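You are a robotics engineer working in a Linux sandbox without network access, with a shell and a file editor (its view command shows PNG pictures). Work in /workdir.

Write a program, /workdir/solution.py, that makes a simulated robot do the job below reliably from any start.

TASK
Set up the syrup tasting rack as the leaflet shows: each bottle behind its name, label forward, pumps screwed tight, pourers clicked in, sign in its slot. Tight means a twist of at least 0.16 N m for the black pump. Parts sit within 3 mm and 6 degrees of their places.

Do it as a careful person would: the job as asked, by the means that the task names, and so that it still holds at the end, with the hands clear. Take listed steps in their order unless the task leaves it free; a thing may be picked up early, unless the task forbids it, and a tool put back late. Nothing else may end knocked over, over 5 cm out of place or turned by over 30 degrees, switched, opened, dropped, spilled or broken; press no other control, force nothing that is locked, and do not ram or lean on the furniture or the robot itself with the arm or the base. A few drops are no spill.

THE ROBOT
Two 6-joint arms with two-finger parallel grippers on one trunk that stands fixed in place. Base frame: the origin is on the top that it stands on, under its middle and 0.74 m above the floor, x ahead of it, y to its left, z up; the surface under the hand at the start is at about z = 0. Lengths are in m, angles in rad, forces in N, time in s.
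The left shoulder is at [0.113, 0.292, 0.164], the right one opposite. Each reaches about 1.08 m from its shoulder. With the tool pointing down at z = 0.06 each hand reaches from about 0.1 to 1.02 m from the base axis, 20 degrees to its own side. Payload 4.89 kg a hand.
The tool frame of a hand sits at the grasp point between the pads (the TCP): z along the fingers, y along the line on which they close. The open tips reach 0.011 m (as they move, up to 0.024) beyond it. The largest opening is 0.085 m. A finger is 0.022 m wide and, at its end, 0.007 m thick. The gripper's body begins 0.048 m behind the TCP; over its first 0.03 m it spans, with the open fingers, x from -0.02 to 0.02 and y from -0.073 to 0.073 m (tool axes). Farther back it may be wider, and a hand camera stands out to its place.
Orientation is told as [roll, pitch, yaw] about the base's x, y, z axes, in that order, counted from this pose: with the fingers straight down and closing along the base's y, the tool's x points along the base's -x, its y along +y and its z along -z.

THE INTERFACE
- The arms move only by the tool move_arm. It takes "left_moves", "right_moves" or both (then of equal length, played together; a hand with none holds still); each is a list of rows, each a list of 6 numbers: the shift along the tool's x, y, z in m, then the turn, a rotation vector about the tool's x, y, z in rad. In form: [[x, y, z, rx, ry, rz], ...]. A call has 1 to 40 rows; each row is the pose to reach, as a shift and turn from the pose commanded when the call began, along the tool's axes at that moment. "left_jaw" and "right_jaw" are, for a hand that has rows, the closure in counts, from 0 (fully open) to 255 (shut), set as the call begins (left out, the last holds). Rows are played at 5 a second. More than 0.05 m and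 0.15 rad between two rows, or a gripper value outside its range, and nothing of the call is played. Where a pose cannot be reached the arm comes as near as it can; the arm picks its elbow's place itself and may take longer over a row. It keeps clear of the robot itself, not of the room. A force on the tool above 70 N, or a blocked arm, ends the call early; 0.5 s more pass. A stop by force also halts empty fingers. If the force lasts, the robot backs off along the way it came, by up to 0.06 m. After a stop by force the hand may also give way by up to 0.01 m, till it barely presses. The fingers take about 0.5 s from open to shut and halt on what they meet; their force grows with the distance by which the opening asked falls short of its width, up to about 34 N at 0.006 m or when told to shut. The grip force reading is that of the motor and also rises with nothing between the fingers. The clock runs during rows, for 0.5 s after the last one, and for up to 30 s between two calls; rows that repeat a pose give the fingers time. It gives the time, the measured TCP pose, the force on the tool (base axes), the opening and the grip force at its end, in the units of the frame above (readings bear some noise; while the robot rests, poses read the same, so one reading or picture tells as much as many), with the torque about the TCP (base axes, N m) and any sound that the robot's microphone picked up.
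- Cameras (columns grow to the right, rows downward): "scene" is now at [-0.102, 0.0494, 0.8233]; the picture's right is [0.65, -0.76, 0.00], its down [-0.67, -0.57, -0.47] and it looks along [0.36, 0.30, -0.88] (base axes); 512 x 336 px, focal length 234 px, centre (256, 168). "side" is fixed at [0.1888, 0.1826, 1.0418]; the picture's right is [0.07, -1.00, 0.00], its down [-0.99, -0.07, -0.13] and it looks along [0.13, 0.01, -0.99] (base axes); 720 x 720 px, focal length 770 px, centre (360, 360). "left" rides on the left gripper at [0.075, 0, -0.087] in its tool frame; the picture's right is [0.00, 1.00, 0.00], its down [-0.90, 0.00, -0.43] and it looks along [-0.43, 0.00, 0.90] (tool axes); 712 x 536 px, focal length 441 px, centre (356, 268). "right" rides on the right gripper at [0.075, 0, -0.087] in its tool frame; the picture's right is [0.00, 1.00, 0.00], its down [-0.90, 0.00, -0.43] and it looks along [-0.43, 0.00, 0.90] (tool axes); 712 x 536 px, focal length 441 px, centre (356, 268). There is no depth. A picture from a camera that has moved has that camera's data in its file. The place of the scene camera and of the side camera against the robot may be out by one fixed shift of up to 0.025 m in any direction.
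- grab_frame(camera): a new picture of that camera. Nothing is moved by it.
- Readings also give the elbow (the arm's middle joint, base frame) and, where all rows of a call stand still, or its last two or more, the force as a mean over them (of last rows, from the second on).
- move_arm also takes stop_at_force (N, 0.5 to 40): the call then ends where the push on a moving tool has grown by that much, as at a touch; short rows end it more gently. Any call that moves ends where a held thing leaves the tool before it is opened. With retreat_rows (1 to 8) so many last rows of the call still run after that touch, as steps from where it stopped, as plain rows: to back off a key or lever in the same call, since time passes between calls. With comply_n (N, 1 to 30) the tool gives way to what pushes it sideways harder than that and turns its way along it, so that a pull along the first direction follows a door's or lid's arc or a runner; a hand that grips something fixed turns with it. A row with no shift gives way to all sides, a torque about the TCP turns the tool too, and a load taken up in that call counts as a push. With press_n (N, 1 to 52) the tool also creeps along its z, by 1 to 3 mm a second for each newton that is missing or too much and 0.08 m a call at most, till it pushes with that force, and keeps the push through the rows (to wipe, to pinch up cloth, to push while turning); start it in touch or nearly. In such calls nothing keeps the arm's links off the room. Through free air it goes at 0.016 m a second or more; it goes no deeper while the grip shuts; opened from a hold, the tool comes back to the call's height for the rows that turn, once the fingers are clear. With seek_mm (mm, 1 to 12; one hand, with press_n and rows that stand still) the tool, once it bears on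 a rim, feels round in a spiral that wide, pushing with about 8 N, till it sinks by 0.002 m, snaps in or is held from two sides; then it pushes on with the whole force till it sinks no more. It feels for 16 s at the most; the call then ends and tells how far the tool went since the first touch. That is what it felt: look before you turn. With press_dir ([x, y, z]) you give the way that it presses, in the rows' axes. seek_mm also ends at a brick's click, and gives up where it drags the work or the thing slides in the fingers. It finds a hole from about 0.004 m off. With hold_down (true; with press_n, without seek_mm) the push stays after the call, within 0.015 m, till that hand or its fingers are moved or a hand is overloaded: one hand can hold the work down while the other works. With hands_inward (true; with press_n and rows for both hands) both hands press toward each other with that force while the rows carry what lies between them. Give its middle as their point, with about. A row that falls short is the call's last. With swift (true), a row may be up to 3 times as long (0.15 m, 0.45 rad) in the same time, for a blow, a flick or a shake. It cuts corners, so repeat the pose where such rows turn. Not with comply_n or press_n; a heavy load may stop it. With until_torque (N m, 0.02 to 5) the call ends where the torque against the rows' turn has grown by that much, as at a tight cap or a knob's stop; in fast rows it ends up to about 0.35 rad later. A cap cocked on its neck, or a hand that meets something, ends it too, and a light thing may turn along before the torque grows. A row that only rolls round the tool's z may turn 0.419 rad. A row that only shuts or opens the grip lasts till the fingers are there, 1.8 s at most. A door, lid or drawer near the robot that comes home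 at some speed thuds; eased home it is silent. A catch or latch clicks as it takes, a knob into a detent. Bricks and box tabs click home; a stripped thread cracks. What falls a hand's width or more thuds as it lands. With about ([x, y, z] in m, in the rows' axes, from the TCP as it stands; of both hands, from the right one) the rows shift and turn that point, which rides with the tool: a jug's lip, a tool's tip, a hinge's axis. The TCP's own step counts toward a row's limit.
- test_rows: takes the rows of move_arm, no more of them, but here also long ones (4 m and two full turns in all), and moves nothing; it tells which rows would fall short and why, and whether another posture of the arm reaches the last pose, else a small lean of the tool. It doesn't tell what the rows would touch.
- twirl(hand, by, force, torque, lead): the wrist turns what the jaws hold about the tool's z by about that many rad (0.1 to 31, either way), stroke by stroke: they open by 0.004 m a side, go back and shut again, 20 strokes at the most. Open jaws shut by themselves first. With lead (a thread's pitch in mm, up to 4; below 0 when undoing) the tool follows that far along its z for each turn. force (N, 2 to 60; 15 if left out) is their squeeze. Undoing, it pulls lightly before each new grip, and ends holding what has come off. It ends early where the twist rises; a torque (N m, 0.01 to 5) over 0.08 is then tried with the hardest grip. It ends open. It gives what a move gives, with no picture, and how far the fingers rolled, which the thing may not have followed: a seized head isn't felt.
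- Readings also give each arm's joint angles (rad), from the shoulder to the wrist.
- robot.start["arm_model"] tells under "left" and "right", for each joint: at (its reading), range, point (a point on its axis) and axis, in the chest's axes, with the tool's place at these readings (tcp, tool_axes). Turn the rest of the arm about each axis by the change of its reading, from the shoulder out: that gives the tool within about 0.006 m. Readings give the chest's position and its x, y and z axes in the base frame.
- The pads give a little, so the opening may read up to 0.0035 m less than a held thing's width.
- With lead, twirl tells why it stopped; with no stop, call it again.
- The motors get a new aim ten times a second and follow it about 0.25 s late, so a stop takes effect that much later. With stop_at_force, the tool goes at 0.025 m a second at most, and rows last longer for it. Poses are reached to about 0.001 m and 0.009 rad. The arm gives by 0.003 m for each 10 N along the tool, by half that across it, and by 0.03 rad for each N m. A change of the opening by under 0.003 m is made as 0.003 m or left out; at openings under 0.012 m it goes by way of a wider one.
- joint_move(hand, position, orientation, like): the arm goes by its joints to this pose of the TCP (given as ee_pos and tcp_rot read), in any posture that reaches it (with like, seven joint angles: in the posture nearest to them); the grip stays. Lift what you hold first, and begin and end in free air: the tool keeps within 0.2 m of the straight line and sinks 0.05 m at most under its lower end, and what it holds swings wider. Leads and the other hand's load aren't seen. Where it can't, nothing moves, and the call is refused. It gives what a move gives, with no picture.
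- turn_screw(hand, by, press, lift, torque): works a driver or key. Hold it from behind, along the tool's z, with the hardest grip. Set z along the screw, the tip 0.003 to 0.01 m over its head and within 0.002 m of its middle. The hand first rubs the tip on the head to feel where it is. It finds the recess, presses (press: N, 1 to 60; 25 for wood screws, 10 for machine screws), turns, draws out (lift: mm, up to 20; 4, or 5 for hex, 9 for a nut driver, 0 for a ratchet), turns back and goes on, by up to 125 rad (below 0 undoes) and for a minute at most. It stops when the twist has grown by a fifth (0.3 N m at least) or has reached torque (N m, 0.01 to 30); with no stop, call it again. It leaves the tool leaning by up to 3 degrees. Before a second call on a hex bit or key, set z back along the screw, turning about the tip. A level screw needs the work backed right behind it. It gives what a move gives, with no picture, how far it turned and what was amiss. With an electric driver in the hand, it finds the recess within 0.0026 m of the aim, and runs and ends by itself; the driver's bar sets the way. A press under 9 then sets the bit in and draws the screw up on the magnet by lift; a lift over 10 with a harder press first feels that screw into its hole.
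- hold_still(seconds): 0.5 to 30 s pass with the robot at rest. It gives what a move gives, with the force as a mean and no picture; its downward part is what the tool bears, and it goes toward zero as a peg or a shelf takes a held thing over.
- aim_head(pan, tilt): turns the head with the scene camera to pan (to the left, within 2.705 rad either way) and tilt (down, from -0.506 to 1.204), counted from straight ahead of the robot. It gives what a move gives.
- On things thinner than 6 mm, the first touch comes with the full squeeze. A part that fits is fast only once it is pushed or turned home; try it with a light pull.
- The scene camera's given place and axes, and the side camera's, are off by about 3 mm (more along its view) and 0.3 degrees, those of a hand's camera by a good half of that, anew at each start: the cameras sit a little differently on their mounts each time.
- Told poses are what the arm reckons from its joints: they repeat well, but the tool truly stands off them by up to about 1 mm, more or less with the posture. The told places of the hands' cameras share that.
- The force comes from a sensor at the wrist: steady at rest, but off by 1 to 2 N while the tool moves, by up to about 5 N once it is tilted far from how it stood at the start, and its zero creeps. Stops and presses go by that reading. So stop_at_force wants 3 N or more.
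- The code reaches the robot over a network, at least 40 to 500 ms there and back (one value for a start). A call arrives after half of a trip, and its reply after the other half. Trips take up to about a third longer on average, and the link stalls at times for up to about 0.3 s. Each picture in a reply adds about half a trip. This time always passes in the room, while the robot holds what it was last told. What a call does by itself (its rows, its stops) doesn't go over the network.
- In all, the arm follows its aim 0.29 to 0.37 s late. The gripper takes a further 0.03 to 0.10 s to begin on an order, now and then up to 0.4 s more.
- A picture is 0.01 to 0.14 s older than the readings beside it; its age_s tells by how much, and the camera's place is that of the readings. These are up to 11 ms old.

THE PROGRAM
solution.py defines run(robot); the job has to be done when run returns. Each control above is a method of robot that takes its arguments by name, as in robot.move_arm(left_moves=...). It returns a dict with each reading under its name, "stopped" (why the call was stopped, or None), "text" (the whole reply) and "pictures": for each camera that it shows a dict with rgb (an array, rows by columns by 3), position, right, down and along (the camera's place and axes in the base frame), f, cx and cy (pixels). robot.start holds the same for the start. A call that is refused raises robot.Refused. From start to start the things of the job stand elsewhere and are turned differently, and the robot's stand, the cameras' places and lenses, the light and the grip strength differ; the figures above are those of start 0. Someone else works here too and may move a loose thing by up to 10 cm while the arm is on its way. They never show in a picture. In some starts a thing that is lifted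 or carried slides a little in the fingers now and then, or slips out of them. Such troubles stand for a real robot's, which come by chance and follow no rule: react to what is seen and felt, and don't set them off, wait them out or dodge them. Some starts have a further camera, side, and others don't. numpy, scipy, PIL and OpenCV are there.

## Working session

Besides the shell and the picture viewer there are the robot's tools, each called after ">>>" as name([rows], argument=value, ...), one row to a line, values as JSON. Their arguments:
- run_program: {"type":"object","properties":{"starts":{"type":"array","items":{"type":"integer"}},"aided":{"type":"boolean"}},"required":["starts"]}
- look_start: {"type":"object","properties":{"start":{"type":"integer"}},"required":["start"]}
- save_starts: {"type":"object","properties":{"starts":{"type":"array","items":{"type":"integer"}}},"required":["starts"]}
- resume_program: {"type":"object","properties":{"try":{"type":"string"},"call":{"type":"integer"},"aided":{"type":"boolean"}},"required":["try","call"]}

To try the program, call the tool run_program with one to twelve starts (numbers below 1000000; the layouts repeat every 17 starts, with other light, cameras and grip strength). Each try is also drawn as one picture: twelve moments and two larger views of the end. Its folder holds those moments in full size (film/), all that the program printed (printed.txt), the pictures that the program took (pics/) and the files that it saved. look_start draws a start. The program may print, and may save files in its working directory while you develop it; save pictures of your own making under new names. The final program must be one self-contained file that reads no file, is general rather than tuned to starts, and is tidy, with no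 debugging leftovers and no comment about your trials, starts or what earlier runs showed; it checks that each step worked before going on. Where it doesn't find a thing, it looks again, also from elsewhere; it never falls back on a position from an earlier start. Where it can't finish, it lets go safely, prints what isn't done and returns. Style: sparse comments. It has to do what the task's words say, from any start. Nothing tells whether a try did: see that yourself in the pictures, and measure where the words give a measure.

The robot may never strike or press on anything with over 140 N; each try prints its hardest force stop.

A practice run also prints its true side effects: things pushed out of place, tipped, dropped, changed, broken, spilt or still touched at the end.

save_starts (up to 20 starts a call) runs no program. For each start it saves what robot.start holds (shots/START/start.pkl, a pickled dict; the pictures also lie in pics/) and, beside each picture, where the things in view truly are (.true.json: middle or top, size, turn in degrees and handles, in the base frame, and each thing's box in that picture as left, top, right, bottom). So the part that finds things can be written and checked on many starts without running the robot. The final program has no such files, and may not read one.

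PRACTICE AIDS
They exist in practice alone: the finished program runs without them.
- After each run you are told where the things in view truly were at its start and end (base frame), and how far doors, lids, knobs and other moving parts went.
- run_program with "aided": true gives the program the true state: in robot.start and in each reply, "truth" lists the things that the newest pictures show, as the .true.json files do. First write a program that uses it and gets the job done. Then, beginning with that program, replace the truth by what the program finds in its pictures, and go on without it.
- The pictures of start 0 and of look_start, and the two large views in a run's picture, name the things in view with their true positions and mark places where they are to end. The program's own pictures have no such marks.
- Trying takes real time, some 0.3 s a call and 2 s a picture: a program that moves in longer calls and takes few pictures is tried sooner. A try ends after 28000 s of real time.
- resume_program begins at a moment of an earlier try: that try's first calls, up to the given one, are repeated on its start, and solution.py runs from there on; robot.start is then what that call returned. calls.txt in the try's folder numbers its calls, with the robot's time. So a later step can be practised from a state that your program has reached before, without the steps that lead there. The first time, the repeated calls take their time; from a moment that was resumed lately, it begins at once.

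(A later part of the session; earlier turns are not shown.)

View /workdir/runs/035_start209/film.png

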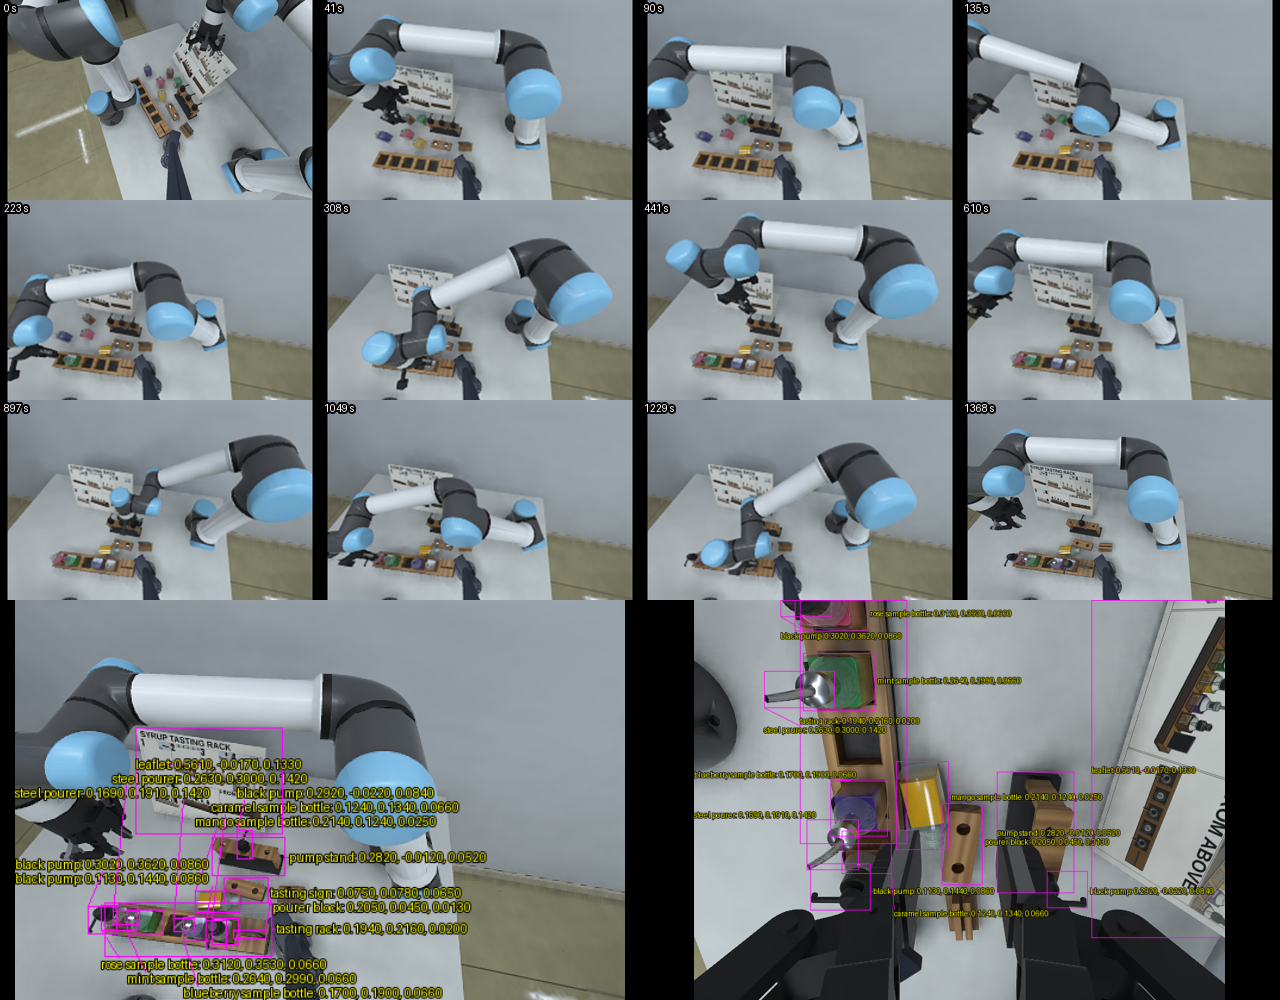

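```bash
cd /workdir; cat fin/f_plan.py fin/e_scene.py; ls runs/035_start211 runs/035_start211/pics | tail -30
```

```text
# ---------------------------------------------------------------- choosing grips

MOST_LEAN = rad(56)


def hand_points(opening):
    """Points on the outside of the fingers, the gripper and its camera, in the tool frame."""
    finger = opening / 2 + 0.012
    slices = [(0.011, finger - 0.004, 0.022), (0.011, finger, 0.0), (0.015, finger + 0.008, -0.022),
              (0.02, finger / 2 + 0.04, -0.036), (0.02, 0.073, -0.048)]
    points = [(i * x, j * y, z) for x, y, z in slices for i in (-1, 0, 1) for j in (-1, 1)]
    points += [(i * 0.02, y, -0.048) for i in (-1, 1) for y in np.linspace(-0.06, 0.06, 9)]
    points += [(0.042 * np.cos(a), 0.042 * np.sin(a), -0.074) for a in np.arange(16) * np.pi / 8]
    points += [(x, y, -0.072) for x in (0.055, 0.075, 0.097) for y in (-0.024, -0.008, 0.008, 0.024)]
    return np.array(points)


def arm_points(tool):
    """Points along the middle of the wrist and of the forearm."""
    forearm = [(0, -y, 0) for y in (0, 0.07, 0.15)] + [(0, -OFFSET, -z) for z in np.linspace(0.05, FORE, 7)]
    return np.vstack([apply(tool, [(0, 0, -z) for z in (0.11, 0.16, 0.21, 0.26)]),
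                      apply(forearm_end(joints_for(tool)), forearm)])


def gap(points, columns):
    points = np.asarray(points)[:, None]
    beside = norm(points[..., :2] - columns[:, :2], axis=2) - columns[:, 3]
    above = points[..., 2] - columns[:, 2]
    return np.where(np.minimum(beside, above) > 0, np.hypot(beside, above), np.maximum(beside, above)).min()


def lean_of(tool):
    return tilt_of(tool @ DOWN)


class Planner:
    def __init__(self, scene):
        """Notes spots among the supplied things, where there is sure to be table."""
        self.scene = scene
        places = [part.pose for part in scene.parts if part.pose is not None] + [scene.holders[RACK]]
        places += [scene.seat(part) for part in scene.parts[:5:4]]
        self.spots = [(a + b)[:2, 3] / 2 for a, b in combinations_with_replacement(places, 2)]

    def choose_grip(self, part, places):
        """The first of its ordinary grips that the arm can make at all these places with room to spare."""
        columns = self.scene.columns(part)

        def merit(grip):
            if not all(workable(shift(z=0.02 * (part.kind is BOTTLE and p is part.pose)) @ p @ grip.tool)
                       for p in places):
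                return -1.0
            room = min(gap(apply(p @ grip.tool, hand_points(grip.opening)),
                           columns[norm(columns[:, :2] - p[:2, 3], axis=1) > 0.005]) for p in places)
            return min(room, 0.008) - 0.0005 * part.kind.grips.index(grip)
        grip = max(part.kind.grips, key=merit)
        return grip if merit(grip) > -1 else None

    def merit(self, p, grip, columns):
        """How good a slanted grip is on a part in this pose; minus infinity where it cannot be made."""
        tool = p @ grip.tool
        way = [drawn_back(tool, most) for most in (0, 0.04, 0.11)]
        if not all(workable(near) for near in (*way, shift(z=0.05) @ tool)):
            return -np.inf
        hand = np.vstack([apply(near, hand_points(grip.opening)) for near in way])
        arm = np.vstack([arm_points(near) for near in way])
        room = min(gap(hand, columns), gap(arm, columns) - 0.048)
        if room < -0.003 or hand[:, 2].min() < 0.0015 or arm[:, 2].min() < 0.08:
            return -np.inf
        return min(room, 0.015) - 0.01 * lean_of(tool)

    def on_free_spots(self, part, attitude, columns):
        """Poses of the part in this attitude on the roomiest spots of the table."""
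        spots = sorted((spot for spot in self.spots if norm(spot - BASE[:2]) < 0.82),
                       key=lambda spot: -gap([(*spot, 0)], columns))[:20]
        p = pose(attitude[:3, :3]) @ shift(z=-part.kind.middle)
        p = shift(z=-apply(p, part.whole[:, :3])[:, 2].min()) @ p
        poses = [upright(*spot, 0, rad(yaw)) @ p for spot in spots for yaw in range(0, 360, 30)]
        return [p for p in poses if all(gap([(x, y, 0)], columns) > radius + 0.008
                                        for x, y, _, radius in placed_columns(p, part.balls))]

    def standing_goals(self, part, columns):
        if part.kind is BOTTLE:
            return self.on_free_spots(part, np.eye(4), columns)
        if part.kind is SIGN and REST in self.scene.holders:
            return [self.scene.holders[REST] @ upright(0, 0, SIGN.rest, yaw) for yaw in (0, np.pi)]
        return [self.scene.seat(part) @ turn(z=rad(yaw)) for yaw in range(0, 360, 180 if part.kind is SIGN else 15)]

    def plan(self, part):
        """A grip on the part, and the pose to set it in first where no ordinary grip takes it to its seat."""
        grip = self.choose_grip(part, [part.pose, self.scene.seat(part)]) if part.standing else None
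        if grip:
            return grip, None
        columns, middle = self.scene.columns(part), part.pose @ shift(z=part.kind.middle)
        grips = [grip for grip in part.kind.slanted
                 if lean_of(part.pose @ grip.tool) < MOST_LEAN and apart(part.pose @ grip.tool, middle) < 0.055]
        raising = [grip for grip in grips if lean_of(grip.tool) < MOST_LEAN]

        def picks(p, choice):
            """The best few grips that can be made; it counts for them that the camera is on the upper side."""
            rated = [(self.merit(p, grip, columns) + 0.01 * (p @ grip.tool)[2, 0]
                      - 0.005 * part.failed_grips.count(grip), grip) for grip in choice]
            return sorted((pick for pick in rated if pick[0] > -np.inf), key=lambda pick: -pick[0])[:8]

        def plans(choice, goals):
            return [(first + self.merit(goal, grip, columns) + worth, grip, goal)
                    for first, grip in picks(part.pose, choice) for worth, goal in goals]
        options = plans(raising, [(0.06, goal) for goal in self.standing_goals(part, columns)])
        if part.kind is not SIGN and not any(merit > 0.06 for merit, _, _ in options):
            lying = self.on_free_spots(part, part.pose, columns)
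            options += plans(grips, [(then, goal) for goal in lying for then, _ in picks(goal, raising)[:1]])
        merit, grip, goal = max(options, key=lambda option: option[0], default=(-np.inf, None, None))
        if merit == -np.inf:
            raise Trouble("the hand cannot get at it")
        return grip, goal


# ---------------------------------------------------------------- what is known of the table

MOUNT_SPREAD = (0.002, 0.002, 0.003, 0.004, 0.004, 0.004)
MOST_TRIES = 7


def closest(views, place, count):
    return sorted(views, key=lambda view: apart(view.camera, place))[:count]


class Scene:
    def __init__(self):
        self.mount, self.calibrated = np.eye(4), False
        self.holders, self.leaflet = {}, None
        pockets = list(zip(SYRUPS, POCKETS))
        self.parts = ([Part(name, BOTTLE, x) for name, x in pockets]
                      + [Part(f"{name} pump", PUMP, x) for name, x in pockets[::2]]
                      + [Part(f"{name} pourer", POURER, x) for name, x in pockets[1::2]]
                      + [Part("sign", SIGN, SLOT)])

    def seat(self, part):
        return self.holders[RACK] @ shift(part.along, 0, part.kind.seat - THREAD_PITCH * part.turned / (2 * np.pi))

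    def seated(self, part):
        if not part.standing:
            return False
        error = as_row(inv(self.seat(part)) @ part.pose)
        return norm(error[:3]) < 0.014 and (part.kind in (PUMP, POURER) or abs(error[5]) < 0.4)

    def next_part(self):
        """The first in the leaflet's order of the parts that can be placed now."""
        def ready(part):
            return part.kind is BOTTLE or all(bottle.done for bottle in self.parts[:5] if bottle.along == part.along)

        def rank(part):
            far = part.kind is BOTTLE and part.pose is not None and distance(part.pose)
            return STEPS.index(part.kind), not part.standing, part.tries, far
        return min((part for part in self.parts if not part.done and part.tries < MOST_TRIES and ready(part)),
                   key=rank, default=None)

    def clutter(self, without):
        things = list(self.holders.items()) + [(part, part.pose) for part in self.parts]
        return [placed_columns(p, thing.balls) for thing, p in things if thing is not without and p is not None]

    def columns(self, without=None):
        leaflet = [] if self.leaflet is None else [placed_columns(self.leaflet, LEAFLET_BALLS)]
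        return np.vstack([ROBOT_COLUMNS] + leaflet + self.clutter(without))

    def like(self, part):
        return [other.pose for other in self.parts if other.kind is part.kind and other.pose is not None]

    def move_holder(self, holder, p):
        if holder is RACK and RACK in self.holders:
            for part in filter(self.seated, self.parts):
                part.pose = p @ inv(self.holders[RACK]) @ part.pose
        self.holders[holder] = p

    def find_holder(self, views, holder, taken):
        known = [self.holders[holder]] if holder in self.holders else []
        p = best_fit(views, holder.shape, known, flat(0.002, 0.01), self.columns(holder), least=0.6)
        if p is None:
            yaws = np.arange(0, 2 * np.pi if holder is RACK else np.pi, 0.02 / max(holder.size[0], 0.2))
            starts = slabs(chart(views, holder.level, coloured(*WOOD)), holder.size,
                           [(x, holder.hole) for x in holder.places], yaws, taken)
            p = best_fit(views, holder.shape, chain(starts, known), flat(0.003, 0.008 / holder.size[0]), (), 0.33, 0.55)
        if p is not None and holder is RACK and not self.calibrated:
            p, _, self.mount = fit(views, holder.shape, p, flat(0.001, 0.003), mount_spread=MOUNT_SPREAD)
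            self.calibrated = True
        return p

    def find_leaflet(self, views):
        """The middle of the leaflet's foot, sought behind the rack."""
        known = [] if self.leaflet is None else [self.leaflet]
        starts = [self.holders[RACK] @ upright(x, y, 0, yaw) for yaw in (0, 0.17, -0.17, 0.34)
                  for y in (0.36, 0.32, 0.4) for x in np.arange(-0.3, 0.03, 0.04)]
        return best_fit(views, LEAFLET_PRINT, known + starts, flat(0.014, 0.06), (), least=0.66, enough=0.79)

    def find_standing(self, views, part):
        kind, columns = part.kind, self.columns(part)
        places = [self.seat(part)] if part.tries else []
        if kind is BOTTLE:
            p = best_fit(views, part.syrup, places, flat(0.002, 0.02), columns, least=0.45)
            if p is None:
                values = chart(views, 0.069, coloured(*SYRUPS[part.name]))
                starts = slabs(values, (0.045, 0.045), (), rad(np.arange(0, 90, 10)), columns)
                p = best_fit(views, part.syrup, starts, flat(0.006, 0.25), columns, 0.46 if part.tries else 0.35, 0.5)
            return None if p is None else self.label_forward(part, p, views)
        if kind.holder in self.holders:
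            holder = self.holders[kind.holder]
            if kind is SIGN and np.cos(yaw_of(holder) - yaw_of(self.holders[RACK])) < 0:
                holder = holder @ turn(z=np.pi)
            places += [p for p in (holder @ shift(x, 0, kind.rest) for x in kind.holder.places)
                       if all(apart(p, other) > 0.02 for other in self.like(part))]
        found = (self.find_at(closest(views, place, 4), part, place) for place in places)
        return next((p for p in found if p is not None), None)

    def find_at(self, views, part, place):
        """The part standing near this place, however it is turned."""
        racked, columns = apart(place, self.seat(part)) < 0.01, self.columns(part)
        if part.kind is SIGN:
            start = at_height(place, SIGN.seat if racked else SIGN.rest)
            if len(views) == 1:     # seen edge-on
                return best_fit(views, part.shape, [start], (0.0005, 0.003, 0, 0, 0, 0.03), columns, least=0.3)
            starts = [start @ shift(x) for x in (0, -0.015, 0.015, -0.03, 0.03)]
            return best_fit(views, part.shape, starts, flat(0.003, 0.03), columns, least=0.42)
        starts = [place @ turn(z=rad(yaw)) for yaw in (0, 180, 90, 270, 30, 60, 120, 150, 210, 240, 300, 330)]
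        least = 0.4 if part.kind is POURER and not racked else 0.47
        return best_fit(views, part.shape, starts, flat(0.0015, 0.15, 0.003 * racked), columns, least)

    def find_beside(self, view, bottle):
        """The bottle where it was thought to be or a little beside that."""
        starts = [bottle.pose] + [shift(*place) @ bottle.pose for place in circle(0.026)[::4]]
        fits = [fit([view], shape, start, flat(0.003, 0.05), self.columns(bottle))[:2]
                for shape in (bottle.syrup, bottle.shape) for start in starts]
        p, share = max(fits, key=lambda result: result[1] - 4 * apart(result[0], bottle.pose))
        bottle.views += (view,)
        return self.label_forward(bottle, p, bottle.views) if share > 0.33 else None

    def find_fallen(self, views, part):
        """The part anywhere on the table and in any attitude."""
        kind, centre = part.kind, shift(z=part.kind.middle)
        shape, columns = moved(inv(centre), part.whole), self.columns(part)
        test = coloured(*SYRUPS_SIDEWAYS[part.name]) if kind is BOTTLE else darker_than(0.55 if kind is SIGN else 0.42)
        near = (self.holders[RACK] if part.last_seen is None else part.last_seen)[:2, 3]
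        spread = np.r_[np.full(3, max(kind.box) / 10), np.full(3, 0.25)]
        best, best_share = None, 0.36
        for starts in boxes(views, np.array(kind.box), test, self.columns(REST if kind is SIGN else None), near):
            p, share = fit_tumbled(closest(views, starts[0], 7), shape, starts, spread, columns)
            p = p @ inv(centre)
            sunk = apply(p, part.whole[:, :3])[:, 2].min() < -0.015
            if share > best_share and not sunk and all(apart(p, other) > 0.015 for other in self.like(part)):
                best, best_share = p, share
            if best_share > (0.52 if kind is SIGN else 0.44):
                break
        return best

    def label_forward(self, part, p, views):
        """The bottle's pose with its front on the face most likely to bear the label."""
        def evidence(face):
            seen = [label_contrast(view, face, self.columns(part)) for view in views]
            return sum(min(area, 400) * (np.clip(contrast, 0, 0.2) - 0.07) for contrast, area in seen if area > 60)
        return max((p @ turn(z=k * np.pi / 2) for k in range(4)), key=evidence)

    def update(self, views, anywhere=False):
        """Finds the holders and the loose parts anew; returns the parts that it misses."""
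        taken, loose = ROBOT_COLUMNS, [part for part in self.parts if not part.done]
        for part in loose:
            part.last_seen, part.pose = part.last_seen if part.pose is None else part.pose, None
            part.views = tuple(views)
        for holder in HOLDERS:
            p = self.find_holder(views, holder, taken)
            if p is not None:
                self.move_holder(holder, p)
                taken = np.vstack([taken, placed_columns(p, holder.balls)])
            elif holder is RACK:
                return loose
        self.leaflet = self.find_leaflet(views)
        for find in (self.find_standing, self.find_fallen)[:1 + anywhere]:
            for part in loose:
                if part.pose is None and part.tries < MOST_TRIES:
                    part.pose = find(views, part)
        return [part for part in loose if part.pose is None and part.tries < MOST_TRIES]

    def recheck(self, part, view):
        """Refits the part in a new picture; returns whether it is as it was thought to be."""
        before, columns = part.pose, self.columns(part)
        if not part.standing:
            p = best_fit([view], part.whole, [before], (0.002,) * 3 + (0.04,) * 3, columns, least=0.28)
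        elif part.kind is BOTTLE:
            p = self.find_beside(view, part)
        elif part.kind is POURER and not self.seated(part):
            p = best_fit([view], part.shape, [before], flat(0.002, 0.05), columns, least=0.2)
        else:
            p = self.find_at([view], part, before)
        if p is None:
            raise Trouble("it is not where it was")
        part.pose, change = p, as_row(inv(before) @ p)
        return norm(change[:3]) < 0.004 and norm(change[3:]) < 0.1
663_right.json
663_right.png
669_right.json
669_right.png
677_right.json
677_right.png
680_right.json
680_right.png
683_right.json
683_right.png
687_right.json
687_right.png
690_right.json
690_right.png
693_right.json
693_right.png
698_right.json
698_right.png
707_right.json
707_right.png
710_right.json
710_right.png
713_right.json
713_right.png
717_right.json
717_right.png
720_right.json
720_right.png
723_right.json
723_right.png
```

```bash
cd /workdir && cat fin/a_geom.py fin/b_arm.py
```

```text
"""Sets up the syrup tasting rack: bottles first, then pumps, pourers and the sign."""
import re
from dataclasses import dataclass, field
from itertools import chain, combinations_with_replacement

import cv2
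import numpy as np
from scipy.ndimage import gaussian_filter
from scipy.spatial.transform import Rotation

rad = np.radians
inv = np.linalg.inv
norm = np.linalg.norm


class Trouble(Exception):
    """A step could not be done."""


# ---------------------------------------------------------------- poses (4 x 4)

def pose(rotation=np.eye(3), position=(0, 0, 0)):
    result = np.eye(4)
    result[:3, :3] = rotation
    result[:3, 3] = position
    return result


def shift(x=0.0, y=0.0, z=0.0):
    return pose(position=(x, y, z))


def turn(x=0.0, y=0.0, z=0.0):
    return pose(Rotation.from_rotvec((x, y, z)).as_matrix())


def upright(x, y, z, yaw):
    return shift(x, y, z) @ turn(z=yaw)


def as_row(p):
    return np.r_[p[:3, 3], Rotation.from_matrix(p[:3, :3]).as_rotvec()]


def from_row(row):
    return shift(*row[:3]) @ turn(*row[3:])


def apply(p, points):
    return np.asarray(points) @ p[:3, :3].T + p[:3, 3]


def yaw_of(p):
    return np.arctan2(p[1, 0] - p[0, 1], p[0, 0] + p[1, 1])


def tilt_of(p):
    return np.arccos(np.clip(p[2, 2], -1, 1))


def wrap(angle):
    return (angle + np.pi) % (2 * np.pi) - np.pi


def apart(a, b):
    return norm(a[:2, 3] - b[:2, 3])


def at_height(p, z):
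    return shift(z=z - p[2, 3]) @ p


DOWN = turn(y=np.pi)


# ---------------------------------------------------------------- arms

MIRROR = np.diag([1.0, -1, 1, 1])
FLANGE = pose(np.array([[-1.0, 0, 0], [0, 0, 1], [0, 1, 0]]))
BASE = np.array([0.06, -0.42, 0.164])
UPPER, FORE, OFFSET, WRIST, TOOL = 0.425, 0.392, 0.134, 0.1, 0.242
ROLL_LIMIT = 3.0
FULL_OPENING = 0.085
HOVER_Z, CROSS_Z = 0.20, 0.24
LEFT_PARKED = (-2.6, 0.0, 1.4, 1.4, 1.571, -1.0)


def forearm_end(q):
    return shift(*BASE) @ turn(z=q[0]) @ shift(y=OFFSET) @ turn(y=q[1]) @ shift(z=UPPER) @ turn(y=q[2]) @ shift(z=FORE)


def forward(q):
    """Tool pose of the right arm; the left arm is its mirror image."""
    return forearm_end(q) @ turn(y=-q[3]) @ shift(x=WRIST) @ turn(x=-q[4]) @ shift(y=TOOL) @ turn(y=q[5]) @ FLANGE


def joints_for(p):
    """Joint angles of the right arm, elbow up, or None where the elbow would be about straight."""
    w = p[:3, 3] - TOOL * p[:3, 2] - BASE
    pan = np.arctan2(w[1], w[0]) - np.arcsin(OFFSET / max(np.hypot(w[0], w[1]), OFFSET))
    z, w = apply(turn(z=-pan), [p[:3, 2], w])
    tilt, pitch = np.arccos(np.clip(z[1], -1, 1)), np.arctan2(-z[0], -z[2])
    x, y = w[0] - WRIST * np.cos(pitch), w[2] + WRIST * np.sin(pitch)
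    c = (x * x + y * y - UPPER ** 2 - FORE ** 2) / (2 * UPPER * FORE)
    if abs(c) > np.cos(0.2):
        return None
    elbow = np.arccos(c)
    lift = np.arctan2(x, y) - np.arctan2(FORE * np.sin(elbow), UPPER + FORE * c)
    rest = inv(turn(z=pan) @ turn(y=pitch) @ turn(x=-tilt)) @ p @ FLANGE.T
    return np.array([wrap(pan), lift, elbow, lift + elbow - pitch, tilt, np.arctan2(rest[0, 2], rest[0, 0])])


def distance(p):
    return norm(p[:2, 3] - BASE[:2])


def eased(p, pivot=None):
    """The tool pose, leant about the pivot as far as it takes to be in reach."""
    out, centre = (p[:2, 3] - BASE[:2]) / distance(p), shift(*(p if pivot is None else pivot)[:3, 3])
    for lean in np.arange(0, 0.9, 0.004):
        leant = centre @ turn(lean * out[1], -lean * out[0]) @ inv(centre) @ p
        if joints_for(leant) is not None:
            return leant
    raise Trouble("a place is out of reach")


def workable(p):
    q = joints_for(p)
    return q is not None and abs(q[5]) < ROLL_LIMIT


def drawn_back(tool, most=0.11):
    """The tool pose moved toward the height for looking, as steeply as what is between the fingers allows."""
    up = tool[2, :3] * (1, 0, 1)
    return tool @ shift(*up / norm(up) * np.clip(HOVER_Z - tool[2, 3], 0, most))


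class Arm:
    """Moves one hand. Rows count from the commanded pose, which is tracked in `aim`."""

    def __init__(self, robot, hand, reading):
        self.robot, self.hand, self.reading = robot, hand, reading
        self.aim = self.pose()
        self.sounds = []

    def read(self, name):
        return np.array(self.reading[f"{self.hand}_{name}"])

    def pose(self):
        return pose(Rotation.from_euler("xyz", self.read("tcp_rot")).as_matrix(), self.read("ee_pos")) @ DOWN

    def joints(self):
        return np.delete(self.read("joint angles"), 2)

    def take_reading(self, reading):
        self.reading = reading
        self.sounds += re.findall("snap|pop", " ".join(re.findall("^heard.*", reading["text"], re.MULTILINE)))

    def settle(self):
        self.take_reading(self.robot.hold_still(seconds=0.5))

    def play(self, poses, opening=None, **options):
        """Plays tool poses as rows; returns whether a touch or a twist that was asked for ended them."""
        for i in range(0, len(poses), 22):
            rows = poses[i:i + 22]
            order = {f"{self.hand}_moves": [as_row(inv(self.aim) @ p).tolist() for p in rows]}
            if opening is not None:
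                order[f"{self.hand}_jaw"] = max(round(255 * (1 - opening / FULL_OPENING)), 0)
            try:
                self.take_reading(self.robot.move_arm(**order, **options))
            except self.robot.Refused as refusal:
                raise Trouble(str(refusal)) from None
            stopped = self.reading["stopped"]
            error = as_row(inv(rows[-1]) @ self.pose())
            if stopped or "press_n" in options or norm(error[:3]) > 0.015:
                self.aim = self.pose()
            else:
                free = norm(self.read("contact_force")) < 6
                self.aim = rows[-1] @ from_row(error * (0.25 if free else 0))
            if stopped and ("left the tool" in stopped or not {"stop_at_force", "until_torque"} & set(options)):
                raise Trouble(stopped)
            if stopped:
                return True
        return False

    def jaws(self, opening):
        self.play([self.aim] * 3, opening)
        return float(self.read("opening"))

    def follow(self, path, step=0.036, **options):
        """Plays path(t), t from 0 to 1, in as many rows as the limits ask."""
        count = 1
        while True:
            poses = [path(k / count) for k in range(1, count + 1)]
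            steps = np.array([as_row(inv(a) @ b) for a, b in zip([path(0)] + poses, poses)])
            excess = max(norm(steps[:, :3], axis=1).max() / step, norm(steps[:, 3:], axis=1).max() / 0.12)
            if excess <= 1 or count > 150:
                return self.play(poses, **options)
            count = max(count + 1, int(count * min(excess, 3)))

    def line(self, goal, pivot=None, **options):
        """Straight to the goal, the wrist turning the way that its range allows."""
        start, now, then = self.aim, self.joints(), joints_for(eased(goal, pivot))
        yaws = [yaw_of(p @ DOWN) for p in (start, goal)]
        swing = wrap(yaws[1] - yaws[0])
        if abs(swing) > 0.1 or apart(start, goal) > 0.03:
            swing += 2 * np.pi * round((then[0] - then[5] - now[0] + now[5] - swing) / (2 * np.pi))
        first, last = (pose((turn(z=-yaw) @ p)[:3, :3]) for yaw, p in zip(yaws, (start, goal)))
        tilt = as_row(inv(first) @ last)
        return self.follow(lambda t: eased(
            upright(*(start[:3, 3] + t * (goal[:3, 3] - start[:3, 3])), yaws[0] + t * swing)
            @ first @ from_row(tilt * t), pivot), **options)

    def approach(self, goal):
        if self.line(goal, step=0.01, stop_at_force=6):
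            raise Trouble("the hand met something")

    def lift(self, by, **options):
        return self.line(shift(z=by) @ self.aim, **options)

    def rise(self, z):
        if self.aim[2, 3] < z - 0.003:
            self.line(at_height(self.aim, z))

    def travel(self, goal, z, pivot=None, opening=None):
        """Up to the height z, across and down to the goal."""
        self.rise(z)
        self.line(at_height(goal, max(z, goal[2, 3])), opening=opening)
        if goal[2, 3] < z - 0.003:
            self.line(goal, pivot)


def park_left(robot, reading):
    left = Arm(robot, "left", reading)
    start = left.joints()
    left.follow(lambda t: MIRROR @ forward(start + t * (LEFT_PARKED - start)) @ MIRROR)
    return left.reading
```

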